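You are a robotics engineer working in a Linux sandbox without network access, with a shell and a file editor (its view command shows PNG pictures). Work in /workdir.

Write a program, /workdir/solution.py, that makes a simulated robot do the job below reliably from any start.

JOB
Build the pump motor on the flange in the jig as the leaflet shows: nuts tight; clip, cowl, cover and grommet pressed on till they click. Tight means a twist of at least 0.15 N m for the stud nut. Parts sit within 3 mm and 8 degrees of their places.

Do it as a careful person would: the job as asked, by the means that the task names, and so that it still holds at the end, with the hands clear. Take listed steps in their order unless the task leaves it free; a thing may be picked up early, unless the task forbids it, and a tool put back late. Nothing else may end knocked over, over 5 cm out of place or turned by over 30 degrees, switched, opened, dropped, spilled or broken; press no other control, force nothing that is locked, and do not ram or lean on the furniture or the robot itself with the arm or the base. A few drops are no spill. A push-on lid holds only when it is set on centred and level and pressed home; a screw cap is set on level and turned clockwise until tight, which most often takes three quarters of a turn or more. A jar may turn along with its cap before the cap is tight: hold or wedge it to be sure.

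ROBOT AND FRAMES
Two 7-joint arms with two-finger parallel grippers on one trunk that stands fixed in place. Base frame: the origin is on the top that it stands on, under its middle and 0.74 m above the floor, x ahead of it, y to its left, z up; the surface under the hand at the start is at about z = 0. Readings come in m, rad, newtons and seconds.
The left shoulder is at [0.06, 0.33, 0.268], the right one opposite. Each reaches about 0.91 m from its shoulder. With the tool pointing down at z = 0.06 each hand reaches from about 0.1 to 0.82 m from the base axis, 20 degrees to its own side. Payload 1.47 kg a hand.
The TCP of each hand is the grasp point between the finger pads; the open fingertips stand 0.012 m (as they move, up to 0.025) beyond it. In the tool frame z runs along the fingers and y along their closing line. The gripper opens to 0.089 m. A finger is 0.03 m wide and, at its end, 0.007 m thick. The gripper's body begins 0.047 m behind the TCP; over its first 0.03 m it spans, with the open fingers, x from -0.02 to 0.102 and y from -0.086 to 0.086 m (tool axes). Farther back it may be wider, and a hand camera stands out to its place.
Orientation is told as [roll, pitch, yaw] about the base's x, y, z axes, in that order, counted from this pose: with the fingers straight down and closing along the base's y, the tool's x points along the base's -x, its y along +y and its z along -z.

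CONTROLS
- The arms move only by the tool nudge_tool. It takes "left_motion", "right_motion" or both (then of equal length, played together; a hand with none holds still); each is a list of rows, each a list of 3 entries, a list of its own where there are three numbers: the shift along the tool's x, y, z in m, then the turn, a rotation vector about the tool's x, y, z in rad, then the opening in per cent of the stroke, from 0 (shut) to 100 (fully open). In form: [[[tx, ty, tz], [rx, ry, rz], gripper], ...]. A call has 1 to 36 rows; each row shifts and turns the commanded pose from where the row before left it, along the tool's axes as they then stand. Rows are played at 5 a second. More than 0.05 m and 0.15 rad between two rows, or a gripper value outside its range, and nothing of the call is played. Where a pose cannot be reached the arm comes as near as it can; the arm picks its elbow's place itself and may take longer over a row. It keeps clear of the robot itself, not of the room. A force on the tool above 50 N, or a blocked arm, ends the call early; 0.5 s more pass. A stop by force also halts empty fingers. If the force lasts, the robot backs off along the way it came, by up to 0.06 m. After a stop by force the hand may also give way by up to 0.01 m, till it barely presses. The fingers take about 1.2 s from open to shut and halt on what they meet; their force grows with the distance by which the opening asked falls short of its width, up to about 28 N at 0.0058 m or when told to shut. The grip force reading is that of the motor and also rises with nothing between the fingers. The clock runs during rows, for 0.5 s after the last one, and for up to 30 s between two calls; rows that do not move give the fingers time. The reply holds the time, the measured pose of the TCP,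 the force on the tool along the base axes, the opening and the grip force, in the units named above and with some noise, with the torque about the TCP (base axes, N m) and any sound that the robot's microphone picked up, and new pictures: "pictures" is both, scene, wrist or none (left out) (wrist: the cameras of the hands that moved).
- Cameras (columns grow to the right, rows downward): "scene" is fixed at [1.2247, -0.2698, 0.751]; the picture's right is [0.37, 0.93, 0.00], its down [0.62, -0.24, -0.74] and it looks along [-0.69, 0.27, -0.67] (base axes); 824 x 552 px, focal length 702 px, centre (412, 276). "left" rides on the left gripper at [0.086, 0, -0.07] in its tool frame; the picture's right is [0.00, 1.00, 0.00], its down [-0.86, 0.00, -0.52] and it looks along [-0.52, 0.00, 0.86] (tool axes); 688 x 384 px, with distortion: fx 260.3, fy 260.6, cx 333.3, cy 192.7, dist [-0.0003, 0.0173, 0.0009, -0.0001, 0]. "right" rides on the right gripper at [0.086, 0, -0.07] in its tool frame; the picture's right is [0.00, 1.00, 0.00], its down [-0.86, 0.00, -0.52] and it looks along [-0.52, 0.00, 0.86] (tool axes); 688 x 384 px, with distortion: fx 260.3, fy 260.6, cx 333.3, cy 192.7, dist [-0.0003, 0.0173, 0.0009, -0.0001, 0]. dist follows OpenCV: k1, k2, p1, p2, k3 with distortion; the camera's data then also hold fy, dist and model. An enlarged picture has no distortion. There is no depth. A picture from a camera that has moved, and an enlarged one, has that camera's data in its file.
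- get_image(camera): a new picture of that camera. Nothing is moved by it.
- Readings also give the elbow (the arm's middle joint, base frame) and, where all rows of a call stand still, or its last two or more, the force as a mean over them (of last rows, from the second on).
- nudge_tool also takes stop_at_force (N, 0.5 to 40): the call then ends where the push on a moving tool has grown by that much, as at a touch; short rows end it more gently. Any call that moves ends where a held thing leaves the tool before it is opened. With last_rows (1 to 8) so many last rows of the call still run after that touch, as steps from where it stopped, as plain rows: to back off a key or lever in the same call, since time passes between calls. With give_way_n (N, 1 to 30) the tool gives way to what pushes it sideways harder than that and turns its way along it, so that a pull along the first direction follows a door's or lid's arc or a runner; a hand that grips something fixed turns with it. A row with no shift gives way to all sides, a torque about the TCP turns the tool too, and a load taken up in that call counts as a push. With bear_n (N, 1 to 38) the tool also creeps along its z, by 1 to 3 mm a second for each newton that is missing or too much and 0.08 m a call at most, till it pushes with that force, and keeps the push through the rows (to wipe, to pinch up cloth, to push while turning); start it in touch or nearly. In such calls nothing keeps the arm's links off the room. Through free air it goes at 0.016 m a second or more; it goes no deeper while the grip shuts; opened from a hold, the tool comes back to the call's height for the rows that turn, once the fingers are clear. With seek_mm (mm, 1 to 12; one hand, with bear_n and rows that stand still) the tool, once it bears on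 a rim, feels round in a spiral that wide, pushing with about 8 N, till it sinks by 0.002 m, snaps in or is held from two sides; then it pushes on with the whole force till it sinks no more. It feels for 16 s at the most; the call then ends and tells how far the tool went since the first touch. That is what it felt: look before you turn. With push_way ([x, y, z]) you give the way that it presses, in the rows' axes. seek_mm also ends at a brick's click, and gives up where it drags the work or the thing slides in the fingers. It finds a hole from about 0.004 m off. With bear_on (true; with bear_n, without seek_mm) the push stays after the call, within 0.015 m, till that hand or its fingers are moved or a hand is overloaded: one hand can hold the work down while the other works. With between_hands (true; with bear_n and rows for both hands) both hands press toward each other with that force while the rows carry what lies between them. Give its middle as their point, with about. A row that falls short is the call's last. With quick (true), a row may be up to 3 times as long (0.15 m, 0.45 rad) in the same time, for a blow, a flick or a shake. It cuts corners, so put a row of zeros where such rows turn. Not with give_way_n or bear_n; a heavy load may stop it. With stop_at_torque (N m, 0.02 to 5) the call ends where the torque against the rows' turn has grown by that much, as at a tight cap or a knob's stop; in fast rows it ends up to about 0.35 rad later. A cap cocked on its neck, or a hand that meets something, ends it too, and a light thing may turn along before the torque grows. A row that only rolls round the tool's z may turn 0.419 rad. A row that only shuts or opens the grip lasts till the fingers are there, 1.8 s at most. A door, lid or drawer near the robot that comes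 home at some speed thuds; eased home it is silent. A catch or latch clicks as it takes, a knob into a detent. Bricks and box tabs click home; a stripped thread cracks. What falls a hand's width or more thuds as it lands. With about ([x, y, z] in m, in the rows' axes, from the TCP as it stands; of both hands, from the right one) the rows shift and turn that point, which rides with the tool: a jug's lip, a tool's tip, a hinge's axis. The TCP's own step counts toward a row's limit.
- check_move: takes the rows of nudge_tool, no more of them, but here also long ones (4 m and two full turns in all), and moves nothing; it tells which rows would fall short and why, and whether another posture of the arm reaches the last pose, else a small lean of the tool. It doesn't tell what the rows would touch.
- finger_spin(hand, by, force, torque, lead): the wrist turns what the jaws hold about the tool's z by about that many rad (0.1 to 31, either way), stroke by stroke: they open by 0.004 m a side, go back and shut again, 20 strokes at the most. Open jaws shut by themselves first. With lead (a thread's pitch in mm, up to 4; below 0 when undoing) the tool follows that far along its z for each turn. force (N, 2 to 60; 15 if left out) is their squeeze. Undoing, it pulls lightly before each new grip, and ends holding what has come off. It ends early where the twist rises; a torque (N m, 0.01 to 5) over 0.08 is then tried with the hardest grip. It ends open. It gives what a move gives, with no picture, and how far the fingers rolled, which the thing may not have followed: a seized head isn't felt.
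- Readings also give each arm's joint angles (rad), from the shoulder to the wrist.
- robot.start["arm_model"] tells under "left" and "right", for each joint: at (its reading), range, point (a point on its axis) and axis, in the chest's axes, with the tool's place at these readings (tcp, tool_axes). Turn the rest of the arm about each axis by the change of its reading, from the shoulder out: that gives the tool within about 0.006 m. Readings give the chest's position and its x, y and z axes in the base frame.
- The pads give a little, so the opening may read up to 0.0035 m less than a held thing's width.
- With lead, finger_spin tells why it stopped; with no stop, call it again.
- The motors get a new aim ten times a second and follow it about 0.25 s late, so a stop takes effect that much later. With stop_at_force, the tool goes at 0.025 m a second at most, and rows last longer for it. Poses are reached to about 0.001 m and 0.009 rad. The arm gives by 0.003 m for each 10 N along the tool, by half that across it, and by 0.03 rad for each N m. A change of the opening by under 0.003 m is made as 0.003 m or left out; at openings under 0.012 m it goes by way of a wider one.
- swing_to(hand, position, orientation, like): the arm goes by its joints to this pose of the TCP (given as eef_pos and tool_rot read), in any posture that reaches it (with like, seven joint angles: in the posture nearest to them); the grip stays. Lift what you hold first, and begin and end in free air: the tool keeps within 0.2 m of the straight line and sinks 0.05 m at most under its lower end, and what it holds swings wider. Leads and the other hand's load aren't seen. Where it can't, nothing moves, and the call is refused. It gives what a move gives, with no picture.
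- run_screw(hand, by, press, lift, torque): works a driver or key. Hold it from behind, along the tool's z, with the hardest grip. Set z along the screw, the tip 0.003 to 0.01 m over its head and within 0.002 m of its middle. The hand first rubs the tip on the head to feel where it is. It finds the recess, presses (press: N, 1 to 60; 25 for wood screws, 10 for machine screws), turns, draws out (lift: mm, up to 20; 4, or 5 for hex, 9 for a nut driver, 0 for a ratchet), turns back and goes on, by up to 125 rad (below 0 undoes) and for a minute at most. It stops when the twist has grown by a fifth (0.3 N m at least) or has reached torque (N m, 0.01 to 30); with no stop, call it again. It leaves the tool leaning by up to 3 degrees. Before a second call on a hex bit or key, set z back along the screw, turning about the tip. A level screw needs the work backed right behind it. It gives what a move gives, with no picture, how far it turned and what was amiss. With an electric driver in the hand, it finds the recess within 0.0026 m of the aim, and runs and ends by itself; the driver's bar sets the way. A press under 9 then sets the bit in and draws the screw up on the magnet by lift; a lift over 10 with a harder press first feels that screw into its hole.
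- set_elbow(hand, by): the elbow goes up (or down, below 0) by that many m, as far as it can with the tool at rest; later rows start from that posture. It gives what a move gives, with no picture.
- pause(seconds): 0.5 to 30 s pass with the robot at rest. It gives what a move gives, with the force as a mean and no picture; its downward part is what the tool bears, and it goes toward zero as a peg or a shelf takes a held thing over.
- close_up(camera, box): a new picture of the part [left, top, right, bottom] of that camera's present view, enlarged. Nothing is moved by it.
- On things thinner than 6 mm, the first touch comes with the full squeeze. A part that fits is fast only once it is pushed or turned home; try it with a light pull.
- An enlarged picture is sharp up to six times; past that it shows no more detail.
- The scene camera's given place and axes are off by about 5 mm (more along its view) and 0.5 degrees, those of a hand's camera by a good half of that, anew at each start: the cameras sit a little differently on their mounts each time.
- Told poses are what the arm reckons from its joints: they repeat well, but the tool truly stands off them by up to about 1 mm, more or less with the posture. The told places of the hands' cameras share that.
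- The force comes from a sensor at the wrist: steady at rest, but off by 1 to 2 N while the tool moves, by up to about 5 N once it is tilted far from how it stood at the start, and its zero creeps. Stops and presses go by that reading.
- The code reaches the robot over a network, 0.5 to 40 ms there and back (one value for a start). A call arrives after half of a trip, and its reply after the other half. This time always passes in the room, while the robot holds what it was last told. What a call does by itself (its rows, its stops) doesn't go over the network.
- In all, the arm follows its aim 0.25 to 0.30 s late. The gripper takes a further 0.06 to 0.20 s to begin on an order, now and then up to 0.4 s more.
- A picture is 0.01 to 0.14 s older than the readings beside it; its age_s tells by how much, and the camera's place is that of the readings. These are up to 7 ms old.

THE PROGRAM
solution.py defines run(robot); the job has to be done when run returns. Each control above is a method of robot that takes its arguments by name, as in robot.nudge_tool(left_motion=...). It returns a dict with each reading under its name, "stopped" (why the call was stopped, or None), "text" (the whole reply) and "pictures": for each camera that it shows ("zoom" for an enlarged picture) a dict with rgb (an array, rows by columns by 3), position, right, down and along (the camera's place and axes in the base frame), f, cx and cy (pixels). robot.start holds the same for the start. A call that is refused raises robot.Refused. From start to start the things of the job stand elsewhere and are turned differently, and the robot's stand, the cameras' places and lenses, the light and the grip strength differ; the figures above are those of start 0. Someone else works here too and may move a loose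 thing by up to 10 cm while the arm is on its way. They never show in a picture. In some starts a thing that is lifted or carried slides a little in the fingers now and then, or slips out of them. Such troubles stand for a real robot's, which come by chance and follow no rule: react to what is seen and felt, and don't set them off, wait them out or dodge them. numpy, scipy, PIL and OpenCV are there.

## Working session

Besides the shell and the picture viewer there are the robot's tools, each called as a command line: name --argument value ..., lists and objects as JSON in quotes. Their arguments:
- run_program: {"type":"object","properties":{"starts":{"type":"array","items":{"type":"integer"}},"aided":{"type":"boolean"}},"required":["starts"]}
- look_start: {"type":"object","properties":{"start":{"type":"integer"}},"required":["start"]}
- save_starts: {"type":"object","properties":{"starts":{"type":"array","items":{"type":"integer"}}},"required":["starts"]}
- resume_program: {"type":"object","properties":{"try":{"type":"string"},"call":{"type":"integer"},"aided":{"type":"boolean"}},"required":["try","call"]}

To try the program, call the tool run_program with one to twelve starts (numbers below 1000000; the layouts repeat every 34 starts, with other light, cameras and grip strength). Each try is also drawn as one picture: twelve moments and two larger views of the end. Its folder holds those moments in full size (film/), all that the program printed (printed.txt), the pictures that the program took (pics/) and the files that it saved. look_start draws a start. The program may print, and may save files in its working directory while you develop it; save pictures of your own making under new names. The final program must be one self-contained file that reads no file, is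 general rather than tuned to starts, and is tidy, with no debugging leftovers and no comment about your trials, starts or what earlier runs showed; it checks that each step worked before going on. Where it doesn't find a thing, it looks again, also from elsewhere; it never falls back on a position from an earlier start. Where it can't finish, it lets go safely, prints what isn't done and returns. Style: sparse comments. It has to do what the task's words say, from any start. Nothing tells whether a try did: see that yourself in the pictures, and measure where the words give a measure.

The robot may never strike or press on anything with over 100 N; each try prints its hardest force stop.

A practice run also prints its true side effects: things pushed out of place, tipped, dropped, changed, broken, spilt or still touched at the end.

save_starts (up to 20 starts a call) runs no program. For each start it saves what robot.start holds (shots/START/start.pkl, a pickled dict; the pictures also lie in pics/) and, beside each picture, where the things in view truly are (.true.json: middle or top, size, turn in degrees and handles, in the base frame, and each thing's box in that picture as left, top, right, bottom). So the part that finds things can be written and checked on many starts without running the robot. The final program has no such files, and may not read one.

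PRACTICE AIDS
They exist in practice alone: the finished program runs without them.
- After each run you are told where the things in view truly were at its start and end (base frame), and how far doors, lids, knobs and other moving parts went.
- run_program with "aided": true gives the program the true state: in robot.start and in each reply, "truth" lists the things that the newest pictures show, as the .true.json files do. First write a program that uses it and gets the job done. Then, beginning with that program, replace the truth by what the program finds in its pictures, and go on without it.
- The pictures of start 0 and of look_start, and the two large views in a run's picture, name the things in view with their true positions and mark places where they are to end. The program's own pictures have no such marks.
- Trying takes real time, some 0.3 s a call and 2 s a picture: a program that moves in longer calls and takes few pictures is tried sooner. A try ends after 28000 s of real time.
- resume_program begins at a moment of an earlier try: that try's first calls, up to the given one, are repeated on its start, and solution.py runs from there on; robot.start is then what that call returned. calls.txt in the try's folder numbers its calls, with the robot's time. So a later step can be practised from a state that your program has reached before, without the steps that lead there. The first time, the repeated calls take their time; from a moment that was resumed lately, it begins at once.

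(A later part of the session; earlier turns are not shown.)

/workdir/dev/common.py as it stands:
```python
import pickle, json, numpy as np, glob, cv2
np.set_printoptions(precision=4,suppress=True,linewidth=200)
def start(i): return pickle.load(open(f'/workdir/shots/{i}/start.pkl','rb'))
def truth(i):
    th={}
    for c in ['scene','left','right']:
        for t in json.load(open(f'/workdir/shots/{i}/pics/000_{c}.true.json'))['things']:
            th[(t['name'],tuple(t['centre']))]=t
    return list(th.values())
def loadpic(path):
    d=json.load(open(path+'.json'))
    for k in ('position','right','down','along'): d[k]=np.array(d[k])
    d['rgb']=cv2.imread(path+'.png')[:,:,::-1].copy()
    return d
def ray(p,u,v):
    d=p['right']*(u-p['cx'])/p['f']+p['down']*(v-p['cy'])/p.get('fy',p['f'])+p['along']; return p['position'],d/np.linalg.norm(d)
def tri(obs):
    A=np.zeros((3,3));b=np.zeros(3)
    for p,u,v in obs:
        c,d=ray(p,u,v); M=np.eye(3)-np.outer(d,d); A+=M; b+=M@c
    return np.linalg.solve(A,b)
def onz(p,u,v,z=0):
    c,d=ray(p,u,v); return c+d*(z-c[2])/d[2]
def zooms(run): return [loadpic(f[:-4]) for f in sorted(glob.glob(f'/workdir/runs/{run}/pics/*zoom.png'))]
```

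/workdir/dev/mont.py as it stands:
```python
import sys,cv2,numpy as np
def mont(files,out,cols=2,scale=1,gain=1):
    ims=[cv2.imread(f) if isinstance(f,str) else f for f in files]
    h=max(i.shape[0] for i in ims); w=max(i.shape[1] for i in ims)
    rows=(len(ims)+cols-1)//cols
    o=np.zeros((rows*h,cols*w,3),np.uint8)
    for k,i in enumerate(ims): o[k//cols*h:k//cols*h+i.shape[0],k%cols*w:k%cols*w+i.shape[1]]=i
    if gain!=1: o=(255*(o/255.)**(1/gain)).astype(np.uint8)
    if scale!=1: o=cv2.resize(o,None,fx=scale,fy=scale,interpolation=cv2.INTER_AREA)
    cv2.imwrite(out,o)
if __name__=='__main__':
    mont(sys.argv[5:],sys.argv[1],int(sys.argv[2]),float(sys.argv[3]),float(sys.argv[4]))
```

```bash
cd /workdir; cat src/60_cell.py; cat src/30_arm.py
```

```text
# ---------------------------------------------------------------- the bench and what is on it

SURE = 0.33


def tool_pose(place, yaw, tilt=0.0):
    """Fingers down, the camera towards yaw; a tilt leans the fingers that way."""
    return frame(place, turn((0, 0, yaw + np.pi)) @ DOWN @ turn((0, tilt, 0)))


def heading(way):
    return np.arctan2(way[1], way[0])


def in_sight(hand, poses, point, things):
    eyes = (np.array(poses) @ hand.camera)[:, :3, 3]
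    sight = eyes[:, None] + (point - eyes)[:, None] * np.linspace(0.3, 0.95, 16)[:, None]
    return gap(np.concatenate([sight, 0 * sight[..., :1]], -1), things) > 0.003


class Cell:
    def __init__(self, robot):
        self.robot, self.readings, self.sounds = robot, robot.start, []
        self.scene, self.chance = Mount(robot.start["pictures"]["scene"]), np.random.default_rng(0)
        self.hands = [Hand(self, side) for side in ("left", "right")]
        self.mast, self.furniture, self.jig, self.active = mast(), [], None, None
        self.loose, self.built, self.lost, self.doubts = [], [], [], []

    def listen(self, reply):
        self.sounds += re.findall("snap|click|pop", " ".join(re.findall("heard:.*", reply["text"])))

    def clicked(self, since):
        """Whether something has clicked since then, and nothing has come undone after it."""
        return len(self.sounds) > since and self.sounds[-1] != "pop"

    def standing(self, but=None):
        left_out = [but, None, *(hand.held for hand in self.hands)]
        return [thing for thing in [self.jig, *self.built, *self.loose] if thing not in left_out]

    def everything(self, but=None):
        return [*self.mast, *self.furniture, *self.standing(but)]

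    @property
    def clutter(self):
        """The height of the tallest loose thing, seen or not: the hands travel above it."""
        used = [thing.name for thing in [self.jig, *self.built, *(hand.held for hand in self.hands)] if thing]
        return max(shape.height for name, shape in SHAPES.items() if used.count(name) < COUNTS[name])

    def forget(self, part):
        """Takes a part off the map, to be looked for where it last was."""
        self.loose.remove(part)
        self.lost.append(part)

    def forgive(self):
        """Allows the postures and grips that have failed to be tried again."""
        for hand in self.hands:
            hand.shunned, hand.failed = [], []

    def ready(self):
        return sorted((hand for hand in self.hands if hand.calibrated), key=lambda hand: hand is not self.active)

    def look(self, hand=None, point=None, radius=None):
        """A picture by the hand's camera, or by the scene camera: all of it, or so far round a point."""
        camera, mount = (hand.side, hand.mount) if hand else ("scene", self.scene)
        whole = View(self.robot.start["pictures"][camera], mount)
        if hand:
            whole.told = hand.pose @ hand.camera
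        centre, half = whole.size / 2, whole.size / 2
        if point is not None:
            way = unit(point - whole.eye) @ whole.pose[:3, :3]
            half = half * np.clip(radius * whole.scale(point) / max(way[2], 0.5) / half[1], 1 / 6, 1)
            centre = np.clip(whole.pixels(point), half, whole.size - half)
        reply = self.robot.close_up(camera=camera, box=[int(round(x)) for x in (*(centre - half), *(centre + half))])
        self.listen(reply)
        view = View(reply["pictures"]["zoom"], mount)
        view.screens = list(self.mast)
        view.balls = np.vstack([each.balls() for each in self.hands if each is not hand])
        if hand:
            view.screens.append(Thing("gripper", hand.pose, gripper_shape(hand.opening)))
            view.balls = np.vstack([view.balls, hand.arm.bulk(hand.joints)[0, hand.arm.links < 2]])
        keep(self, view, hand)  # DEV
        return view

    def look_at(self, hand, thing, margin=0.006):
        return self.look(hand, thing.middle, thing.size + margin)

    def on_bench(self, view, but=None):
        """The setting of a thing that stands free on the bench."""
        return Setting(view, view.robot | view.covered(self.standing(but), 1) | view.covered(self.furniture[:2], 4))

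    # ------------------------------------------------------------ sharing the room

    def before_wall(self, points):
        return carry(inverse(self.furniture[2].pose), points)[..., 1] < 0

    def parking(self, hand, away_from):
        """Postures on the arm's own side that keep it far from the jig and from a place, the best first."""
        column = np.array([(*place[:2], z, 0.0) for place in (self.jig.place, away_from) for z in (0.15, 0.25, 0.35, 0.45)])
        side, foot = np.sign(hand.arm.shoulder[1]), hand.arm.shoulder * (1, 1, 0)
        poses = [tool_pose(foot + (reach * np.cos(a), reach * np.sin(a), 0.37), a + roll)
                 for a in side * np.arange(-0.3, 2.0, 0.15) for reach in (0.22, 0.27, 0.34) for roll in (1.57, -1.57)]
        joints, good = hand.postures(poses)
        swivelled = [(a - swivel, 0, swivel, 1.7, 0, np.pi - 1.7, 1.57)
                     for a in side * np.sign(hand.arm.axes[0, 2]) * np.arange(-0.3, 1, 0.15) for swivel in (-1.5, -0.8, 0.8, 1.5)]
        joints = np.vstack([hand.joints, joints[good], swivelled])
        tools, arm, links = hand.arm.poses(joints), hand.arm.bulk(joints), hand.arm.links
        balls = np.concatenate([arm[:, links > 2], placed(rough_balls(STROKE), tools)], 1)
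        merit = np.minimum(apart(balls, column), 0.3) + 3 * np.minimum(apart(arm[:, links == 2], column), 0.1)
        merit += 12 * np.minimum(hand.room(joints, STROKE), 0.025)
        merit -= 0.015 * np.abs(joints - hand.joints).max(1) + 0.02 * (np.arange(len(joints)) > 0)
        merit -= (side * tools[:, 1, 3] < 0.2) | (tools[:, 2, 3] < 0.3)
        return joints[np.argsort(-merit)[:6]]

    def park(self, hand, away_from):
        for joints in self.parking(hand, away_from):
            with suppress(Trouble):
                return hand.travel(joints)

    def activate(self, hand, place):
        """Gives this hand the room: the other is folded away."""
        self.park(hand.other, place)
        self.active = hand

    @contextmanager
    def other_parked(self, hand, place):
        """For planning: takes the other arm as folded away."""
        hand.other.supposed = self.parking(hand.other, place)[0]
        try:
            yield
        finally:
            hand.other.supposed = None

    def visit(self, hand, poses, place):
        """Takes the open hand to each of the poses round a place that it can get to."""
        with self.other_parked(hand, place):
            joints, good = hand.postures(poses)
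            joints = joints[good & (hand.room(joints, STROKE) > 0.012)]
        order = np.argsort(joints[:, 6])
        for goal in joints[order[::-1] if hand.joints[6] > 0 else order]:
            self.activate(hand, place)
            try:
                hand.travel(goal)
            except Trouble:
                continue
            if hand.opening < 0.07:
                hand.grip(STROKE)
            yield hand

    # ------------------------------------------------------------ getting to know the place

    def first_look(self):
        """Finds the jig roughly; where it does not show, the hands rise and turn to look about."""
        views = []
        for rise, roll in ((0, 0), (0.19, 0), (0, 2.1), (0, 2.1)):
            for hand in self.hands if rise or roll else []:
                goal = hand.raised(hand.joints, rise)
                goal[6] = np.clip(wrap(goal[6] + roll), -2.9, 2.9)
                with suppress(Trouble):
                    hand.swing(goal)
            latest = [self.look(hand) for hand in (None, *self.hands)]
            views += latest
            found = [item for view in latest for item in spot(Setting(view, view.robot), "jig", np.array([0.45, 0, 0.5]))]
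            score, jig = max(found, key=first, default=(0, None))
            say("first look", score, jig and jig.place)  # DEV
            if score > 0.62:
                self.jig = jig
                return views
        raise Trouble("the jig is not to be seen")

    def map_furniture(self, views):
        sheet = find_leaflet(views, self.jig)
        self.furniture = [*leaflet(sheet), find_wall(views, sheet)]
        say("leaflet", sheet[:2, 3], np.degrees(yaw_of(sheet)), "wall", (inverse(sheet) @ self.furniture[2].pose)[1, 3])  # DEV

    def calibrate(self, hand, back):
        """Finds the jig and the camera's true seat from views on all sides."""
        outward = heading(self.jig.place - hand.arm.shoulder)
        poses = [tool_pose(self.jig.place, outward + roll) @ frame((x, y, z - back))
                 for roll, x, y, z in ((0.6, 0, 0.04, 0), (1.9, -0.02, -0.04, 0), (3.14, 0, 0, -0.055),
                                       (-1.9, 0.02, 0.04, 0), (-0.6, 0, -0.04, 0))]
        close, wide = [], []
        for _ in self.visit(hand, poses, self.jig.place):
            close.append(self.look(hand, self.jig.place + 0.05 * UP, 0.08))
            wide.append(self.look(hand))
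        if len(close) < 3:
            return wide
        hand.mount.learn_bench(np.vstack([view.rgb for view in wide]))
        jig, hand.mount.pose = Thing("jig", self.jig.pose), frame()
        if not hand.other.calibrated:
            jig = max((settle(Setting(view, view.robot), jig, 0.025) for view in wide), key=first)[1]
        for search in (0.008, 0.002):
            support = fit(jig, close, freedom(5, 0.05, 0.01, 3), search, mount_leeway=freedom(3, 3, 0.4, 0.4))
            if not hand.other.calibrated:
                turned = [Thing("jig", jig.pose @ level(yaw=i * np.pi / 2)) for i in range(4)]
                jig = max(turned, key=lambda trial: fit(trial, close, freedom(1, 0.05, 0.01, 0.5), 0))
        say("calibrated", hand.side, len(close), support, jig.place / MM, np.degrees(yaw_of(jig.pose)), hand.mount.pose[:3, 3] / MM, turn_vector(hand.mount.pose[:3, :3]) / MM)  # DEV
        if support > 0.45:
            self.jig, hand.calibrated = jig, True
        return wide

    def get_to_know(self):
        views = self.first_look()
        self.map_furniture(views)
        for back in (0.175, 0.21, 0.25):
            for hand in sorted(self.hands, key=lambda hand: -norm(hand.arm.shoulder - self.jig.place)):
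                if not hand.calibrated:
                    views += self.calibrate(hand, back)
                    self.map_furniture(views)
        if not self.ready():
            raise Trouble("the jig cannot be measured")
        for hand in self.lookouts():
            self.scan(hand)
            if not self.missing():
                break
        say("survey", self.missing(), loud=True)  # DEV

    # ------------------------------------------------------------ finding the parts

    def missing(self):
        known = [thing.name for thing in [self.jig, *self.built, *self.loose]]
        return [name for name in SHAPES if known.count(name) < COUNTS[name]]

    @property
    def area(self):
        return np.r_[self.jig.place[:2], 0.68]

    def lookouts(self, near=None):
        """Brings a camera to one place after another; None stands for the scene camera."""
        yield self.active
        rings = [(self.jig.place, radius) for radius in (0, 0.22, 0.38)]
        for place, radius in rings if near is None else [(near * (1, 1, 0), 0), *rings]:
            for hand in self.ready()[:2 if radius else 1]:
                turns = ALL_ROUND[2::3 if radius else 6] + heading(place - hand.arm.shoulder)
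                poses = [tool_pose(place + (radius * np.cos(a), radius * np.sin(a), 0.3 - radius / 5), a + np.pi * (radius < 0.3))
                         for a in turns]
                yield from self.visit(hand, poses, place)
                yield None

    def confirm(self, hand, thing, reach, sure=SURE):
        """Looks closely at a thing, corrects its pose and tells whether it is there."""
        view, others = self.look_at(hand, thing, reach + 0.004), self.standing(thing)
        if thing.stands:
            setting, leeway = self.on_bench(view, thing), freedom(5, 0.4, 0.01, 5)
        else:
            setting, leeway, sure = setting_for(view, thing.name, others), freedom(1.5, 0.4, 1, 1), 0.6 * sure
        trials = [(thing.pose, reach), (likeness(setting, thing, reach)[1], 0.003)]
        found = [rated([setting], Thing(thing.name, pose), leeway, search, others) for pose, search in trials]
        score, seen = best_rated([setting], found, leeway, others)
        note("confirm", view, seen, score, others, dict(prior=thing.pose, reach=reach))  # DEV
        say("  confirm", thing.name, round(score, 2), seen.place / MM, "moved", (seen.place - thing.place) / MM, round(np.degrees(wrap(yaw_of(seen.pose) - yaw_of(thing.pose))), 1))  # DEV
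        if score > sure:
            thing.pose = seen.pose
        return score > sure

    def scan(self, hand):
        """Adds the missing things that this camera sees standing on the bench."""
        setting = self.on_bench(self.look(hand))
        found = [item for name in self.missing() for item in spot(setting, name, self.area, COUNTS[name] + 3)]
        for score, thing in sorted(found, key=first, reverse=True):
            free = all(other.distance(thing.middle[None])[0] > 0.004 for other in self.standing())
            if score > 0.45 and free and self.before_wall(thing.place) and thing.name in self.missing():
                say("  try", thing.name, round(score, 2))  # DEV
                if self.confirm(hand, thing, 0.006):
                    self.loose.append(thing)

    def viewpoints(self, hand, point):
        """Up to three poses from which the hand sees the point well, from different sides."""
        poses = np.array([tool_pose(point, yaw, tilt) @ frame((0.015, 0, -back)) for yaw in ALL_ROUND[::2] + self.chance.random()
                          for tilt in (0, -0.25, 0.45, 0.85) for back in (0.09, 0.14, 0.2, 0.27)])
        with self.other_parked(hand, point):
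            joints, good = hand.postures(poses)
            good[good] = hand.room(joints[good], STROKE) > 0.016
        ways = (poses @ hand.camera)[:, :3, 3] - point
        merit = in_sight(hand, poses, point, self.everything()) - 3 * norm(ways) - 0.05 * np.abs(joints - hand.joints).max(1)
        spread, chosen = np.full(len(poses), 0.8), []
        while len(chosen) < 3 and (good & (spread > 0.2)).any():
            chosen.append(np.argmax(merit + spread - 9 * ~(good & (spread > 0.2))))
            spread = np.minimum(spread, norm(unit(ways) - unit(ways[chosen[-1]])))
        return poses[chosen]

    def examine(self, name, point, reach, hints=(), looks=2):
        """Looks at a place from several sides, and adds the part to the map if it lies there, in whichever way."""
        views = []
        for hand in self.ready():
            poses = self.viewpoints(hand, point)
            if len(poses) > 1 and len(views) < 2:
                views = [self.look(hand, point, SHAPES[name].size + reach) for _ in self.visit(hand, poses, point)]
        if len(views) < 2:
            return False
        score, part = identify(views, name, point, self.standing(), hints)
        say("examine", name, point / MM, "score", score, part.middle / MM, "lean", np.degrees(lean_of(part.pose)), "bottom", part.bottom / MM, loud=True)  # DEV
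        for view in views: note("examine", view, part, score, self.standing(), dict(point=point, hints=hints, things=[(t.name, t.pose) for t in self.standing()]))  # DEV
        if any(other.name == name and norm(other.middle - part.middle) < 0.007 for other in self.standing()):
            return False
        if score < SURE:
            return looks > 1 and score > 0.6 * SURE and self.examine(name, part.middle, 0.015, [part.pose], looks - 1)
        if name in EITHER_WAY_UP and part.pose[2, 2] < 0:
            part = overturned(part)
        if lean_of(part.pose) < 0.08 and part.bottom < 0.0025:
            part.pose = level(*part.place[:2], 0, yaw_of(part.pose))
        self.loose.append(part)
        return True

    def hunt(self, name, near=None):
        """Looks for a part that has fallen or been moved, first near a point; tells whether it is found."""
        tried = []
        for count, hand in enumerate(self.lookouts(near)):
            view, things = self.look(hand), self.standing()
            setting = setting_for(view, name, things)
            setting.masked |= view.covered(self.furniture[:2], 4)
            points = patches(setting, name, self.area if near is None or count > 3 else np.r_[near[:2], 0.3], 6)
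            found = [glimpse([setting], name, landing(view, point, name, things), 0.6 * SHAPES[name].size) for point in points]
            say("  hunt", name, [(round(float(s), 2), *(t.middle / MM).round().astype(int).tolist()) for s, t in sorted(found, key=first, reverse=True)[:4]])  # DEV
            for score, thing in sorted(found, key=first, reverse=True)[:2]:
                fresh = sum(norm(thing.middle - point) < 0.025 for point in tried) < 1 + (score > 0.65)
                if score > 0.42 and fresh and self.before_wall(thing.middle) and thing.middle[0] > -0.05 and len(tried) < 12:
                    tried.append(thing.middle)
                    if self.examine(name, thing.middle, 0.022):
                        return True
        return False
# ---------------------------------------------------------------- the arms

STIFFNESS = np.array([1500, 1500, 1000, 1000, 1000, 800, 800])


def fingertip(opening):
    """How far the fingertips stand beyond the TCP."""
    return np.sqrt(0.055 ** 2 - (opening / 2 - 0.009) ** 2) - 0.03004


@lru_cache
def gripper_balls(opening):
    """Balls (x, y, z, radius) that fill the gripper, in the tool frame."""
    face, tip = opening / 2 / MM, fingertip(opening) / MM
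    finger = np.vstack([grid(np.linspace(-12, 12, 7), (0, 7), (0,), (0,)),
                        grid(np.linspace(-16, 16, 9), (0, 7), (-4, -9, -16, -24, -32, -40), (0,)),
                        grid((-5, 0, 5), (10,), (-11, -17, -23, -29, -35), (3,)),
                        grid((-5, 5), (9,), (-47,), (9,)),
                        grid((0,), (20,), (-62,), (11,))]) + (0, face, tip, 0)
    corner = np.array([0, 49 + 0.3 * opening / MM, -52 - 0.25 * opening / MM, 12])
    finger = np.vstack([finger, corner, (corner + finger[-1]) / 2])
    body = np.vstack([grid((-6, 13), np.linspace(-39, 39, 7), (-61,), (15,)),
                      grid((2,), (-26, 0, 26), (-85,), (30,)), grid((0,), (-15, 15), (-120,), (40,)),
                      grid((-42,), (0,), (-93, -112), (19,)),
                      [(0, 0, -160, 52), (93, 0, -81, 21), (72, 0, -98, 12), (55, 0, -109, 12)]])
    return np.vstack([finger, finger * (1, -1, 1, 1), body]) * MM


def rough_balls(opening):
    """The gripper with fewer and larger balls."""
    balls = gripper_balls(opening)
    side = opening / 2 + 0.004
    fingers = grid((-0.009, 0.009), (-side, side), fingertip(opening) - np.array([8, 20, 32]) * MM, (0.01,))
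    return np.vstack([fingers, balls[balls[:, 3] > 0.005]])


def gripper_shape(opening):
    face, tip = opening / 2 / MM, fingertip(opening) / MM
    shape = Shape().box((-22, 29), (-54, 54), (-120, -45))
    for side in (-1, 1):
        shape.box((-16.5, 16.5), (side * (face + 0.2), side * (face + 14)), (tip - 41, tip + 0.3))
        shape.box((-15, 15), (side * (face - 1), side * (face + 40)), (tip - 75, tip - 38))
    return shape


class Arm:
    """Kinematics for many postures at once."""

    def __init__(self, start, side):
        model = start["arm_model"][side]
        chest = frame(start["chest position"], np.array(start["chest axes"]).T)
        self.zero, self.limits = np.array(model["at"]), np.array(model["range"])
        self.points, self.axes = carry(chest, model["point"]), unit(np.array(model["axis"]) @ chest[:3, :3].T)
        self.tool = chest @ frame(model["tcp"], turn(turn_vector(np.array(model["tool_axes"]).T)))
        self.shoulder = self.points[0]
        self.cross = np.cross(np.eye(3), self.axes[:, None])
        self.links, self.balls = self.body()

    def body(self):
        shoulder, top, elbow, wrist, hand = self.points[[1, 2, 3, 5, 6]]
        forearm = self.axes[4] * ((elbow - wrist) @ self.axes[4])
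        balls = [(0, shoulder * (1, 1, share), 0.06) for share in (0.1, 0.3, 0.5, 0.7)]
        upper = top - shoulder
        across, bend, tilt = self.axes[[1, 3, 5]] * np.sign(self.axes[0, 2]) * np.array([[1], [-1], [-1]])
        balls += [(1, shoulder, 0.062), (3, elbow, 0.06), (4, elbow + 0.07 * bend, 0.058), (5, wrist, 0.055)]
        balls += [(2, shoulder + share * upper + off * across, 0.058)
                  for share, off in ((0, 0.085), (0.2, 0.08), (0.38, 0.04), (0.55, 0))]
        balls += [(3, place - off * bend, 0.06)
                  for place, off in ((shoulder + 0.78 * upper, 0), (shoulder + 0.8 * upper, 0.032), (elbow, 0.025))]
        balls += [(4, wrist + share * forearm + off * bend, 0.052)
                  for share, off in ((0.88, 0.06), (0.75, 0.02), (0.58, 0), (0.42, 0))]
        balls += [(5, wrist + share * forearm + off * tilt, 0.048) for share, off in ((0.28, 0.03), (0.14, 0.06), (0, 0.06))]
        balls += [(6, hand - back * self.tool[:3, 2], 0.05) for back in (0.01, 0.06, 0.11)]
        return np.array([ball[0] for ball in balls]), np.array([[*ball[1], ball[2]] for ball in balls])

    def chain(self, joints):
        angles = (np.atleast_2d(joints) - self.zero)[..., None, None]
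        steps = np.tile(np.eye(4), (len(angles), 8, 1, 1))
        turns = np.eye(3) + np.sin(angles) * self.cross + (1 - np.cos(angles)) * (self.cross @ self.cross)
        steps[:, 1:, :3, :3] = turns
        steps[:, 1:, :3, 3] = self.points - (turns @ self.points[..., None])[..., 0]
        for i in range(2, 8):
            steps[:, i] = steps[:, i - 1] @ steps[:, i]
        return steps

    def poses(self, joints):
        return self.chain(joints)[:, 7] @ self.tool

    def bulk(self, joints):
        """The arm's balls, without the gripper's, for each posture."""
        links = self.chain(joints)[:, self.links]
        centres = (links[..., :3, :3] @ self.balls[:, :3, None])[..., 0] + links[..., :3, 3]
        return np.concatenate([centres, np.broadcast_to(self.balls[:, 3:], (*centres.shape[:2], 1))], -1)

    def guess(self, poses, swivel):
        way = poses[:, :2, 3] - 0.25 * poses[:, :2, 2] - self.shoulder[:2]
        joints = np.tile([0.0, 0.0, swivel, 1.5, 0.0, 1.4, 0.0], (len(poses), 1))
        joints[:, 0] = np.arctan2(way[:, 1], way[:, 0]) * np.sign(self.axes[0, 2]) - swivel
        tools = self.poses(joints)
        roll = np.einsum("nij,ni->nj", tools[:, :3, :2], poses[:, :3, 0])
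        joints[:, 6] = np.arctan2(roll[:, 1], roll[:, 0]) * np.sign(self.axes[6] @ self.tool[:3, 2])
        return joints

    def slopes(self, links):
        """How the tool shifts and turns with each joint."""
        axes = (links[:, :7, :3, :3] @ self.axes[..., None])[..., 0]
        points = (links[:, :7, :3, :3] @ self.points[..., None])[..., 0] + links[:, :7, :3, 3]
        return np.concatenate([np.cross(axes, (links[:, 7] @ self.tool)[:, None, :3, 3] - points), axes], -1)

    def give(self, joints):
        """How far the tool gives to a force, in m to the newton."""
        shifts = self.slopes(self.chain(joints))[0, :, :3]
        return shifts.T @ (shifts / STIFFNESS[:, None]) + np.diag([0.15, 0.15, 0.3]) * MM

    def solve(self, poses, joints):
        """Postures that reach the poses with the third joint left as given, and which of them do."""
        joints = np.array(np.broadcast_to(joints, (len(poses), 7)))
        for _ in range(30):
            links = self.chain(joints)
            tools = links[:, 7] @ self.tool
            swing = turn_vector(poses[:, :3, :3] @ tools[:, :3, :3].transpose(0, 2, 1))
            error = np.c_[poses[:, :3, 3] - tools[:, :3, 3], 0.3 * swing]
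            if norm(error).max() < 1e-4:
                break
            slopes = self.slopes(links) * (1, 1, 1, 0.3, 0.3, 0.3)
            slopes[:, 2] = 0
            square = slopes.transpose(0, 2, 1) @ slopes + 1e-4 * np.eye(6)
            step = (slopes @ np.linalg.solve(square, error[..., None]))[..., 0]
            joints += step / np.maximum(np.abs(step).max(1, keepdims=True) / 0.4, 1)
            joints[:, 6] = wrap(joints[:, 6])
        return joints, (norm(error) < 1e-3) & (self.slack(joints) > 0.06)

    def slack(self, joints):
        """How far the postures keep from the joints' ends and from a straight or folded elbow."""
        ends = np.minimum(joints - self.limits[:, 0], self.limits[:, 1] - joints).min(-1)
        return np.minimum(ends, 1.4 - np.abs(joints[..., 3] - 1.6))
```

```bash
cd /workdir; cat src/50_hand.py src/20_shapes.py; ls dev; ls -d */ | head -80
```

```text
# ---------------------------------------------------------------- moving a hand

STROKE = 0.0888
RELEASE = 0.0045


class Trouble(Exception):
    """A step did not work."""


def gap(balls, things):
    """For each set of balls, its least distance from the things, up to 0.05 m."""
    least = np.full(len(balls), 0.05)
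    for thing in things:
        near = norm(balls[..., :3] - thing.middle) - balls[..., 3] < thing.size + 0.05
        if near.any():
            np.minimum.at(least, np.nonzero(near)[0], thing.distance(balls[near][:, :3]) - balls[near][:, 3])
    return least


def apart(balls, others):
    return (norm(balls[..., :, None, :3] - others[..., None, :, :3]) - balls[..., :, None, 3] - others[..., None, :, 3]).min((-1, -2))


def placed(balls, poses):
    centres = balls[:, :3] @ poses[:, :3, :3].transpose(0, 2, 1) + poses[:, None, :3, 3]
    return np.concatenate([centres, np.broadcast_to(balls[:, 3:], (*centres.shape[:2], 1))], -1)


def hull_balls(thing):
    """A few balls that hold a thing, in its own frame."""
    radius, height = thing.shape.radius, thing.shape.height
    if radius < 0.02:
        return grid((0,), (0,), np.linspace(0.8 * radius, height, int(height / radius) + 2), (radius,))
    around = np.arange(12) * np.pi / 6
    ring = np.c_[np.cos(around), np.sin(around)] * (radius - 0.006)
    return np.array([(*xy, z, 0.008) for xy in [*ring, *ring[::2] / 2] for z in (0.006, height - 0.006)])


def line(start, goal, step=0.04):
    swing = turn_vector(start[:3, :3].T @ goal[:3, :3])
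    way = goal[:3, 3] - start[:3, 3]
    count = int(np.ceil(max(norm(way) / step, norm(swing) / 0.14, 1)))
    return [frame(start[:3, 3] + way * share, start[:3, :3] @ turn(swing * share)) for share in np.arange(1, count + 1) / count]


class Hand:
    def __init__(self, cell, side):
        self.cell, self.robot, self.side = cell, cell.robot, side
        self.arm = Arm(self.robot.start, side)
        picture = self.robot.start["pictures"][side]
        self.mount, self.camera = Mount(picture), inverse(self.pose) @ picture_pose(picture)
        self.aim, self.asked, self.tare = self.pose, STROKE, np.zeros(6)
        self.held = self.hold = self.width = self.supposed = None
        self.calibrated, self.shunned, self.failed = False, [], []

    def reading(self, name):
        return np.array(self.cell.readings[f"{self.side}_{name}"])

    @property
    def pose(self):
        return frame(self.reading("eef_pos"), Rotation.from_euler("xyz", self.reading("tool_rot")).as_matrix() @ DOWN)

    @property
    def joints(self):
        return self.reading("joint angles")

    @property
    def opening(self):
        return float(self.reading("opening"))

    @property
    def load(self):
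        """Force and torque on the tool, counted from the last zero."""
        return np.r_[self.reading("ft_force"), self.reading("wrist_torque")] - self.tare

    @property
    def other(self):
        return next(hand for hand in self.cell.hands if hand is not self)

    def balls(self, berth=0.0):
        """The balls of the arm and the gripper; those beyond the shoulder are made wider by the berth."""
        joints = self.joints if self.supposed is None else self.supposed
        balls = np.vstack([self.arm.bulk(joints)[0], placed(rough_balls(self.opening), self.arm.poses(joints))[0]])
        balls[:, 3] += berth
        balls[np.nonzero(self.arm.links < 3)[0], 3] -= berth
        return balls

    def heed(self, reply):
        self.cell.readings = reply
        log(self, reply)  # DEV
        self.cell.listen(reply)
        if self.held:
            self.held.pose = self.pose @ self.hold
            if self.opening < max(0.4 * self.width, self.asked + 0.0008) or "left the tool" in (reply["stopped"] or ""):
                part, self.held, self.aim = self.held, None, self.pose
                self.cell.forget(part)
                self.grip(self.width + RELEASE)
                raise Trouble(f"the {part.name} slipped out of the {self.side} hand")
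        return reply["stopped"] or ("out of reach" if "out of reach" in reply["text"] else None)

    def play(self, poses, opening=None, **options):
        """Goes through the poses; tells why it stopped, if it did."""
        self.asked = self.asked if opening is None else float(np.clip(opening, 0, STROKE))
        for begin in range(0, len(poses), 36):
            aims = [self.aim, *poses[begin:begin + 36]]
            steps = [inverse(before) @ after for before, after in zip(aims, aims[1:])]
            rows = [[step[:3, 3].tolist(), turn_vector(step[:3, :3]).tolist(), 100 * self.asked / STROKE] for step in steps]
            rows = sabotage(self, rows, options)  # DEV
            reply = self.robot.nudge_tool(**{f"{self.side}_motion": rows}, **options)
            self.aim = aims[-1]
            if stopped := self.heed(reply):
                self.aim = self.pose
                return stopped
        return None

    def move(self, *poses, step=0.04, **options):
        """Straight moves from free air, counted from where the hand truly is."""
        if norm(self.aim[:3, 3] - self.pose[:3, 3]) > 0.0006:
            self.aim = self.pose
        stopped = self.play([pose for ends in zip([self.aim, *poses], poses) for pose in line(*ends, step)], **options)
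        if stopped == "out of reach":
            self.shunned.append(self.joints)
        if stopped:
            raise Trouble(f"the {self.side} hand is stopped on its way")

    def rise(self, by, step=0.03):
        self.play(line(self.aim, shifted(self.aim, by * UP), step))

    def grip(self, opening):
        if abs(opening - self.asked) > 0.0005 or abs(opening - self.opening) > 0.003:
            self.play([self.aim], opening)

    def zero(self):
        self.tare = self.tare + self.load

    def touch(self, pose, force, step=0.002):
        """Moves towards the pose till it meets something; tells whether it did."""
        self.zero()
        return bool(self.play(line(self.aim, pose, step), stop_at_force=force))

    def press(self, force, floor, steady=False):
        """Pushes down ever harder, giving way to all sides, till it bears the force, has sunk to the floor or hears a click."""
        give, place, heard, stalled = self.arm.give(self.joints), self.pose[:3, 3], len(self.cell.sounds), 0
        for _ in range(40):
            push, twist = self.load[:3], self.load[5]
            stalled += push[2] > force - 1.5
            easy = steady or norm(push[:2]) < 1 + 0.1 * force and abs(twist) < 0.04
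            if stalled > (1 if easy else 3) or self.pose[2, 3] < floor or self.cell.clicked(heard):
                break
            way = give @ (push - min(max(push[2], 0) + 7, force) * UP) + 0.6 * steady * (place - self.pose[:3, 3]) * (1, 1, 0)
            way[2] = max(way[2], floor - self.pose[2, 3] - 0.004)
            if self.play([frame(self.aim[:3, 3] + way, turn(np.clip(0.08 * twist, -0.02, 0.02) * UP) @ self.aim[:3, :3])]):
                break

    def ease(self):
        """Takes the push off."""
        if norm(self.aim[:3, 3] - self.pose[:3, 3]) > 0.0016:
            self.play(line(self.aim, frame(self.pose[:3, 3], self.aim[:3, :3]), 0.008))

    def seek(self, force):
        """Bears on a rim and feels round for the way down."""
        if not self.play([self.aim] * 2, bear_n=force, seek_mm=2, push_way=(-self.aim[2, :3]).tolist()):
            self.aim = shifted(self.pose, -self.arm.give(self.joints) @ self.load[:3])
            self.ease()

    def spin(self, by, torque, lead):
        """Screws with the fingers; tells how far they rolled and whether the torque was reached."""
        reply = self.robot.finger_spin(hand=self.side, by=by, force=15, torque=torque, lead=lead)
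        stopped = self.heed(reply) or ""
        self.aim, self.asked = self.pose, self.opening
        return sum(map(float, re.findall(r"rolled: ([-\d.]+)", reply["text"]))), "twist" in stopped

    def gaps(self, joints, opening=None, fingers=True):
        """For each posture, how near the arm, the gripper and its load come to things, the robot and the clutter."""
        arm, links = self.arm.bulk(joints), self.arm.links
        balls = rough_balls(max(self.opening, self.asked) if opening is None else opening)
        if fingers and self.held:
            balls = np.vstack([balls, placed(hull_balls(self.held), self.hold[None])[0]])
        whole = placed(balls, self.arm.poses(joints))
        tool, limbs = whole[:, fingers | (balls[:, 2] < -0.075)], arm[:, links > 2]
        things = self.cell.everything() + self.cell.doubts
        robot = np.c_[apart(np.hstack([limbs, whole]), self.other.balls(0.012)), apart(whole, arm[:, links < 3])]
        bottom = (np.hstack([limbs, tool]) @ (0, 0, 1, -1)).min(1)
        shunned = [np.abs(np.atleast_2d(joints) - posture)[:, :6].max(1) / 4 - 0.025 for posture in self.shunned]
        return np.c_[gap(tool, things), gap(limbs, things), gap(arm[:, links == 2], things) + 0.015, robot - 0.008 * (not fingers),
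                     bottom + 0.01 - self.cell.clutter * fingers, np.min([np.ones(len(arm)), *shunned], 0)]

    def room(self, joints, opening=None, fingers=True):
        behind = ~self.cell.before_wall(self.arm.poses(joints)[:, :3, 3])
        return self.gaps(joints, opening, fingers).min(1) - behind

    def passable(self, start, goal, ends):
        """Whether the straight way between two postures is free; near the ends it may be as tight as they are."""
        path = np.linspace(start, goal, int(np.abs(goal - start).max() / 0.025) + 3)
        slopes = np.array([0.06, 0.02, 0.02, 0.03, 0.03, 0.06, 0.02])
        needed = np.min([gaps - 0.003 + np.outer(np.abs(path - end)[:, :6].max(1), slopes) for end, gaps in ends], 0)
        return all((self.gaps(path[::every]) > np.minimum(needed[::every], 0.022)).all() for every in (8, 1))

    def raised(self, joints, by):
        for inward in (0, 0.4, 0.9):
            pose = self.arm.poses(joints)[0]
            way = UP - inward * unit((pose[:3, 3] - self.arm.shoulder) * (1, 1, 0))
            found, good = self.arm.solve(shifted(pose, by * way)[None], joints)
            if good[0] and np.abs(found[0] - joints).max() < 1.2:
                return found[0]
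        return joints

    def route(self, goal):
        """Postures by which the goal is reached without touching anything."""
        start = self.joints
        ends = [(end, self.gaps(end)[0]) for end in (start, goal)]
        if self.passable(start, goal, ends):
            return [goal]
        sides = [[[end]] + [[end, over] for over in (self.raised(end, by) for by in (0.05, 0.11, 0.18, 0.27))
                            if over is not end and self.passable(end, over, ends)] for end in (start, goal)]
        for i, j in sorted(np.ndindex(*map(len, sides)), key=sum)[1:]:
            if self.passable(sides[0][i][-1], sides[1][j][-1], ends):
                return sides[0][i][1:] + sides[1][j][::-1]
        chance = self.cell.chance
        for attempt in range(900):
            early, late = paths = [side[int(len(side) * chance.random() ** 2)] for side in sides]
            share = chance.random(7) if attempt < 60 or attempt % 3 == 2 else attempt % 3
            via = early[-1] + (late[-1] - early[-1]) * share
            via += chance.normal(0, 0.1 + 0.3 * chance.random(), 7) * (1, 1, 0.7, 1, 0.6, 0.6, 1)
            via[1] -= 0.4 * chance.random() * (attempt < 60 or attempt % 3 == 2)
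            awkward = self.arm.slack(via) < 0.15 or via[1] < -1.1 or via[5] < 0.4 or self.arm.poses(via)[0, 2, 2] > -0.4
            if awkward or self.room(via)[0] < 0.012:
                continue
            reached = [self.passable(path[-1], via, ends) for path in paths]
            if all(reached):
                return self.shortened([*early, via, *late[::-1]], ends)
            for side, path, good in zip(sides, paths, reached):
                side += [[*path, via]] * good
        self.shunned.append(goal)
        raise Trouble(f"the {self.side} arm finds no free way")

    def shortened(self, path, ends):
        """The path without its first posture, and without those that can be passed by."""
        if len(path) < 2:
            return []
        farthest = next(i for i in range(len(path) - 1, 0, -1) if i == 1 or self.passable(path[0], path[i], ends))
        return [path[farthest], *self.shortened(path[farthest:], ends)]

    def swing(self, goal, splits=3):
        """Goes straight to a posture, in halves where the tool would bow out or the robot refuses; tells whether the arm took it."""
        start = self.joints
        path = self.arm.poses(np.linspace(start, goal, 9))
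        bow = norm(path[:, :3, 3] - np.linspace(path[0, :3, 3], path[-1, :3, 3], 9)).max()
        if bow < 0.12 or not splits:
            angles = Rotation.from_matrix(path[-1, :3, :3] @ DOWN).as_euler("xyz")
            with suppress(self.robot.Refused):
                _n[0] += 1  # DEV
                reply = self.robot.swing_to(hand=self.side, position=path[-1, :3, 3].tolist(),
                                            orientation=angles.tolist(), like=goal.tolist())
                _n[0] -= 1  # DEV
                self.aim = path[-1]
                if self.heed(reply):
                    self.aim = self.pose
                    self.shunned.append(self.joints)
                    raise Trouble(f"the {self.side} arm met something on its way")
                if np.abs(self.joints - goal).max() > 0.4: say("astray", self.joints - goal, goal, loud=True)  # DEV
                return norm(self.arm.bulk(self.joints) - self.arm.bulk(goal)).max() < 0.045
            say("refused", goal)  # DEV
        if not splits:
            self.shunned.append(goal)
            raise Trouble(f"the {self.side} arm cannot swing there")
        return self.swing((start + goal) / 2, splits - 1) and self.swing(goal, splits - 1)

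    def travel(self, goal):
        """Goes to a posture; where the arm takes another than was asked, the way is planned anew."""
        for _ in range(4):
            if np.abs(goal - self.joints).max() < 0.004 or all(map(self.swing, self.route(goal))):
                return
        self.shunned.append(goal)
        raise Trouble(f"the {self.side} arm does not take the posture asked")

    def postures(self, poses):
        """For each pose a posture with a level elbow, or else with a swivelled one, and whether there is any."""
        poses = np.array(poses)
        joints, good = self.arm.solve(poses, self.arm.guess(poses, 0.0))
        close = norm(poses[:, :2, 3] - self.arm.shoulder[:2]) < 0.18
        for swivel in (0.5, -0.5, 1.2, -1.2):
            again = ~good & (close | (np.abs(joints[:, 6]) > 2.9) & (abs(swivel) < 1))
            if again.any():
                joints[again], good[again] = self.arm.solve(poses[again], self.arm.guess(poses[again], swivel))
        return joints, good
# ---------------------------------------------------------------- the things, each on its own foot

FLANGE = 42
STUDS = ((46, 0), (-46, 0), (0, 46))
BOX_Y = -54.8


def ring_shape(outer, mouth, low, high, colour):
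    shape = Shape().tube(outer, mouth - 0.8, low, high, colour).drum(outer, low, high)
    return shape.ring(outer, high).ring(mouth, high, count=32).ring(outer, low)


def nut_shape():
    shape = ring_shape(11.1, 4.13, 3.8, 14, "brass").tube(7, 3.3, 0, 4, "brass")
    return shape.ring(7.06, 0, count=32).ring(4.2, 0, count=24)


def jig_shape():
    shape = Shape().box((-75, 75), (-75, 75), (0, 6), "plate").rectangle((-75, 75), (-75, 75), 0)
    shape.box((-55, 55), (-55, 55), (34, FLANGE), "steel").rectangle((-55, 55), (-55, 55), FLANGE - 0.2, 24)
    shape.tube(26.5, 23.4, FLANGE, 46, "steel").tube(16.9, 13.4, FLANGE, 46, "steel")
    for a in (-1, 1):
        for b in (-1, 1):
            shape.box((a * 34, a * 63), (b * 34, b * 63), (6, 41), "beige")
            shape.line((a * 63.1, b * 35, 40.8), (a * 63.1, b * 62, 40.8), 6)
            shape.line((a * 35, b * 63.1, 40.8), (a * 62, b * 63.1, 40.8), 6)
    for at in STUDS:
        shape.tube(3, 0, FLANGE, 123.4, None, at).drum(2.8, 50, 104, at, 12).ring(2, 123.4, at, 12)
    return shape


def bearing_shape():
    shape = Shape().tube(13, 10.7, 0, 8, "steel").tube(10.7, 7.25, 0, 8, "orange").tube(7.25, 5, 0, 8, "steel")
    shape.tube(12, 6, 0, 7.5).drum(13, 0.7, 7.3)
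    return shape.ring(10.71, 8).ring(7.26, 8).ring(12.5, 8).ring(5.83, 8, count=32).ring(13, 0.4, count=32)


def stator_shape():
    shape = Shape().tube(30, 27, 0, 59.2, "teal").tube(30, 28, 0, 60, "teal").tube(31, 27, 3, 56, "teal")
    shape.ring(30.05, 60, count=80).ring(27, 59.1, count=80).ring(30.05, 0).ring(27, 0.9).tube(27, 17, 10, 48, "black")
    shape.tube(25.4, 19.3, 48, 51.4, "copper").tube(23.5, 21, 48, 54, "copper").ring(21, 54, count=32).ring(23.5, 54)
    shape.box((-11, 11), (-42, -29), (4, 38), "teal").box((-20, 20), (-66, -44), (0, 20))
    for x in ((-22.6, -19.7), (1.4, 4.4), (19.7, 22.6)):
        shape.box(x, (-68, -41.6), (0, 48), "teal")
    for y in ((-68, -65.3), (-44.2, -41.6)):
        shape.box((-22.6, 22.6), y, (0, 48), "teal")
    shape.rectangle((-22.6, 22.6), (-68, -41.5), 47.8).rectangle((-22.6, 22.6), (-68, -41.6), 0, 8)
    shape.rectangle((-19.7, 1.4), (-65.3, -44.15), 47.9, 8).rectangle((4.4, 19.7), (-65.3, -44.15), 47.9, 8)
    for a in (-1, 1):
        at = (a * 46, 0)
        shape.tube(9, 3.6, 24, 34, "teal", at).box((a * 29, a * 41), (-7, 7), (23.7, 34.3), "teal")
        shape.ring(9, 33.9, at, 24).ring(9, 24.1, at, 16).ring(4.67, 33.9, at, 24)
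    return shape


def rotor_shape():
    shape = Shape().tube(4.8, 0, 0, 132, "steel").tube(16, 0, 42, 76, "ribbed").tube(14.8, 0, 76, 78.2, "steel")
    shape.tube(7, 0, 37, 81, "steel").drum(4.78, 2, 36).drum(4.78, 84, 130, count=14).drum(16.2, 42, 76, count=12)
    shape.ring(7, 37, count=24).ring(4.8, 1, count=24)
    return shape.ring(16, 42).ring(15, 78.2).ring(7, 81, count=24).ring(3.8, 132, count=24).ring(4.8, 131, count=24)


def shield_shape():
    shape = Shape().tube(26, 5.7, 6, 20, "steel").tube(27.2, 5.7, 6, 18, "steel").tube(30, 5.7, 6, 12, "steel")
    shape.tube(17, 13.4, 0, 6, "steel").ring(17, 0).ring(14.5, 0).tube(25.6, 23.5, 3, 6, "steel").ring(25.6, 3).ring(23.5, 3)
    shape.ring(30.05, 12, count=64).ring(26.03, 20, count=80).ring(5.68, 20, count=32).ring(27.25, 18)
    shape.box((29, 41), (-7, 7), (6, 12), "steel").box((-41, -29), (-7, 7), (6, 12), "steel")
    shape.box((-7, 7), (29, 41), (6, 12), "steel")
    for at in STUDS:
        shape.tube(9, 3.6, 6, 12, "steel", at).ring(9.03, 12, at, 32).ring(4.6, 12, at, 24).ring(9.03, 6.2, at, 16)
        shape.ring(4.76, 6, at, 24)
    return shape


def fan_shape():
    shape = Shape().tube(24.5, 5, 0, 2, "white").tube(9, 5, 0, 12, "white").tube(24, 5, 0, 11, "white")
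    return shape.ring(9.05, 12, count=64).ring(6.1, 12).ring(24.5, 2, count=80).ring(24.5, 0, count=80).ring(6, 0)


def cowl_shape():
    shape = Shape().tube(30, 0, 0, 43, "black").tube(28, 0, 0, 46, "black").drum(30, 0, 43, count=16)
    return shape.ring(30, 0, count=80).ring(30, 43, count=64).ring(28, 46, count=80)


def capacitor_shape():
    shape = Shape().tube(10, 0, 0, 37, "white").tube(10.25, 0, 25.8, 31.9, "blue").tube(8.5, 0, 0, 37.4, "black")
    shape.drum(10.1, 2, 36).ring(8.57, 37.3).ring(10.2, 36.9).ring(10.1, 1.2)
    return shape.ring(10.25, 25.8).ring(10.25, 31.9)


def connector_shape():
    shape = Shape().box((-6.5, 6.5), (-9.5, 9.5), (0.3, 35.7), "green")
    shape.rectangle((-7, 7), (-10, 10), 1.1, 10).rectangle((-7, 7), (-10, 10), 34.9, 8).rectangle((-5.9, 5.9), (-8.9, 8.9), 36, 8)
    for a in (-1, 1):
        corners = [(3 * np.cos(b), a * 4.95 + 3 * np.sin(b), 37.55) for b in ALL_ROUND[::4]]
        for i in range(6):
            shape.line(corners[i - 1], corners[i], 3)
        for x, y in ((7, 8.9), (5.9, 10), (7, -8.9), (5.9, -10)):
            shape.line((a * x, y, 1), (a * x, y, 35), 8)
        shape.tube(2.6, 0, 35, 37.55, "steel", (0, a * 4.95))
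    return shape


def cover_shape():
    shape = Shape().box((-25.6, 25.6), (-16.5, 16.5), (0, 19), "black").tube(8.4, 4.9, 19, 25, "black")
    shape.rectangle((-25.4, 25.4), (-16.2, 16.2), 18.9, 20).rectangle((-25.6, 25.6), (-16.6, 16.6), 0, 20)
    for a in (-1, 1):
        shape.line((a * 25.6, -16.5, 0), (a * 25.6, -16.5, 19), 5).line((a * 25.6, 16.5, 0), (a * 25.6, 16.5, 19), 5)
    return shape.ring(8.4, 24.8, count=32).ring(5.7, 24.8, count=32)


def cap_shape(radius, low, shoulder, crown, high, colour):
    shape = Shape().tube(radius, 0, low, shoulder, colour).tube(crown, 0, low, high, colour)
    return shape.drum(radius, low, shoulder).ring(radius, shoulder).ring(crown, high).ring(radius, low)


def holder_shape(plate, thick, radius, bore, high):
    x, y = (-plate[0] / 2, plate[0] / 2), (-plate[1] / 2, plate[1] / 2)
    shape = Shape().box(x, y, (0, thick), "beige").tube(radius, bore, 0, high, "beige")
    return shape.rectangle(x, y, thick).ring(radius, high).ring(bore, high, count=24)


SHAPES = {
    "jig": jig_shape(),
    "stator": stator_shape(),
    "cowl": cowl_shape(),
    "shield": shield_shape(),
    "rotor": rotor_shape(),
    "stand": holder_shape((48, 48), 7, 14, 5.4, 34),
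    "fan": fan_shape(),
    "cover": cover_shape(),
    "socket": holder_shape((44, 32), 2, 9, 4.5, 8.2),
    "capacitor": capacitor_shape(),
    "connector": connector_shape(),
    "bearing": bearing_shape(),
    "nut": nut_shape(),
    "clip": cap_shape(9, 0, 11, 8.1, 12, "red").ring(5.95, 0, count=32),
    "seal": ring_shape(10, 5.85, 0, 8, "black"),
    "spacer": ring_shape(9, 5.9, 0, 8, "brass"),
    "grommet": cap_shape(9, 5, 13, 6.1, 16.2, "grey").tube(4.6, 0, 0, 6, "grey").ring(3.8, 0, count=24).drum(4.6, 1, 5, count=4),
}
COUNTS = dict.fromkeys(SHAPES, 1) | {"bearing": 2, "nut": 3}
EITHER_WAY_UP = ("bearing", "spacer", "seal")
PERIODS = {"jig": np.pi / 2, "stator": 2 * np.pi, "shield": 2 * np.pi,
           "stand": np.pi / 2, "socket": np.pi, "cover": np.pi, "connector": np.pi}


def mast():
    foot = Shape().tube(52, 0, 0, 95).box((-122, 79), (-30, 30), (95, 125)).tube(42, 0, 95, 135, at=(-82, 0))
    return [Thing("mast", frame(), foot),
            Thing("mast", frame((-0.004, 0, 0.1), turn((0, -0.255, 0))), Shape().tube(26, 0, 0, 900))]


def leaflet(pose):
    sheet, foot = Shape().box((-222, 222), (-2, 8), (0, 305)), Shape().box((-222, 222), (0, 190), (0, 4))
    return [Thing("leaflet", pose @ frame(axes=turn((-0.51, 0, 0))), sheet),
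            Thing("leaflet", pose, foot.box((-200, 200), (100, 190), (0, 160)))]
build.sh
col.py
common.py
d7.py
edit.py
exp_base.py
exp_box.py
exp_col.py
exp_drop.py
exp_fall.py
exp_head.py
exp_lost.py
exp_wall.py
f1.py
f2.py
f3.py
f4.py
f5.py
f6.py
fake.py
g1.py
g2.py
g3.py
g4.py
h1.py
h2.py
h3.py
lg.sh
lib.py
mon.sh
mont.py
ov.py
ov2.py
p1.json
p2.json
pic.py
resume.pkl
room.pkl
s1.py
s2.py
s3.py
s4.py
s5.py
s6.py
s7.py
s8.py
s9.py
shapefit.py
solution_v3_final.py
src_v1
src_v2
src_v3
t1.py
t10.py
t11.py
t12.py
t13.py
t14.py
t15.py
t2.py
t3.py
t4.py
t5.py
t6.py
t7.py
t8.py
t9.py
undef.py
x.sh
dev/
pics/
runs/
shots/
src/
start0/
```

```bash
cd /workdir; ls runs | tail -20; grep -l room.pkl dev/*.py; cat dev/lib.py; cat dev/t7.py; cat dev/build.sh; ls runs/047_31 runs/047_31/film; cat runs/047_31/printed.txt
```

```text
045_start70
045_start73
045_start74
045_start75
045_start77
045_start82
046_start20
046_start21
046_start22
046_start23
046_start24
046_start25
047_start26
047_start27
047_start28
047_start29
047_start30
047_start31
047_start32
047_start33
dev/fake.py
dev/t4.py
import sys,glob,time; sys.path.insert(0,'/workdir/dev')
from common import *
from mont import mont
for _f in sorted(glob.glob('/workdir/src/[0-8]*.py')): exec(compile(open(_f).read(),_f,'exec'))
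from fake import *
for i in map(int,sys.argv[1:]):
    c=world(i); b=Builder(c); out=[]; t=time.time()
    for h in c.hands: h.calibrated=True
    try:
        c.activate(c.hands[0],c.jig.place); c.activate(c.hands[1],c.jig.place)
        for st in STEPS:
            if st.label.startswith('tight'): continue
            ps=sorted([p for p in c.loose if p.name==st.name],key=lambda p:norm(p.place-c.jig.place))
            if not ps: out.append(st.name+':none'); c.built.append(Thing(st.name,b.seat(st))); continue
            p=ps[0]; t1=time.time(); r=b.plan(st,p)
            if not r:
                got=shift_option(c,p)
                if got: out.append(f'{st.name}:move{p.place[:2].round(2)} t%.0f w%.0f/%.0f'%(np.degrees(np.pi-lean_of(got.pose)),got.grip.width,got.grip.tip))
                else: out.append(f'{st.name}:NO{p.place[:2].round(2)}')
                r=got
            else:
                tl=np.degrees(np.pi-lean_of(r.pose))
                if tl>1: out.append('%s t%.0f'%(st.name,tl))
            if time.time()-t1>8: out.append('%s slow %.0f'%(st.name,time.time()-t1))
            if r:
                h=r.hand
                try:
                    c.activate(h,p.place); h.grip(r.opening); h.travel(r.joints)
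                    h.move(r.pose); h.grip(r.grip.width*MM); h.held,h.hold,h.width=p,inverse(h.pose)@p.pose,h.opening; h.asked=0; b.taken=r
                    heed=h.heed
                    def hd(reply,h=h):
                        c.readings=reply; reply[h.side+'_opening']=h.width if h.held else reply[h.side+'_opening']
                        if h.held: h.held.pose=h.pose@h.hold
                    h.heed=hd
                    h.rise(0.02); b.withdraw(h)
                    pr=b.place_option(h,st,p,r.grip,inverse(h.hold))
                    if pr:
                        n=c.robot.n; mv=h.move; used=[]
                        h.move=lambda *a,**k:(used.append(len(a)),mv(*a,**k))
                        z=h.pose[2,3]; b.bring(pr,b.line_up(st,st.entry+22)@pr.hold); del h.move
                        if used[0]==1 and pr.pose[2,3]+pr.rise-z>.03: out.append(st.name+':direct')
                        h.move(pr.pose)
                    h.held=None; h.asked=h.opening; p.pose=b.seat(st)
                    if pr:
                        op,tip=(.033,.009) if st.name=='nut' else (st.span*MM,p.shape.height)
                        b.come_over(h,st,p,op,tip)
                    b.withdraw(h)
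                except Trouble as e: out.append(f"{st.name}:{e} {__import__('traceback').extract_tb(e.__traceback__)[1].name} held={bool(h.held)} {h.joints.round(2)}->{h.shunned[-1].round(2)}"); h.held=None; h.shunned.clear()
            c.loose.remove(p); p.pose=b.seat(st); c.built.append(p)
    except Trouble as e: out.append(str(e))
    print(i,'%.0fs'%(time.time()-t),c.robot.n,out,flush=True)
#!/bin/bash
cd /workdir
python3 - "$1" <<'P'
import glob,sys
final=sys.argv[1]=='final'
parts=[open(f).read().strip('\n') for f in sorted(glob.glob('src/*.py'))]
if final: parts=['\n'.join(l for l in p.split('\n') if not l.endswith('# DEV')) for p in parts]
open('solution.py','w').write('\n\n\n'.join(p for p in parts if p.strip())+'\n')
P
python3 -m py_compile solution.py && rm -rf __pycache__ && wc -l solution.pyls: cannot access 'runs/047_31': No such file or directory
ls: cannot access 'runs/047_31/film': No such file or directory
cat: runs/047_31/printed.txt: No such file or directory
```

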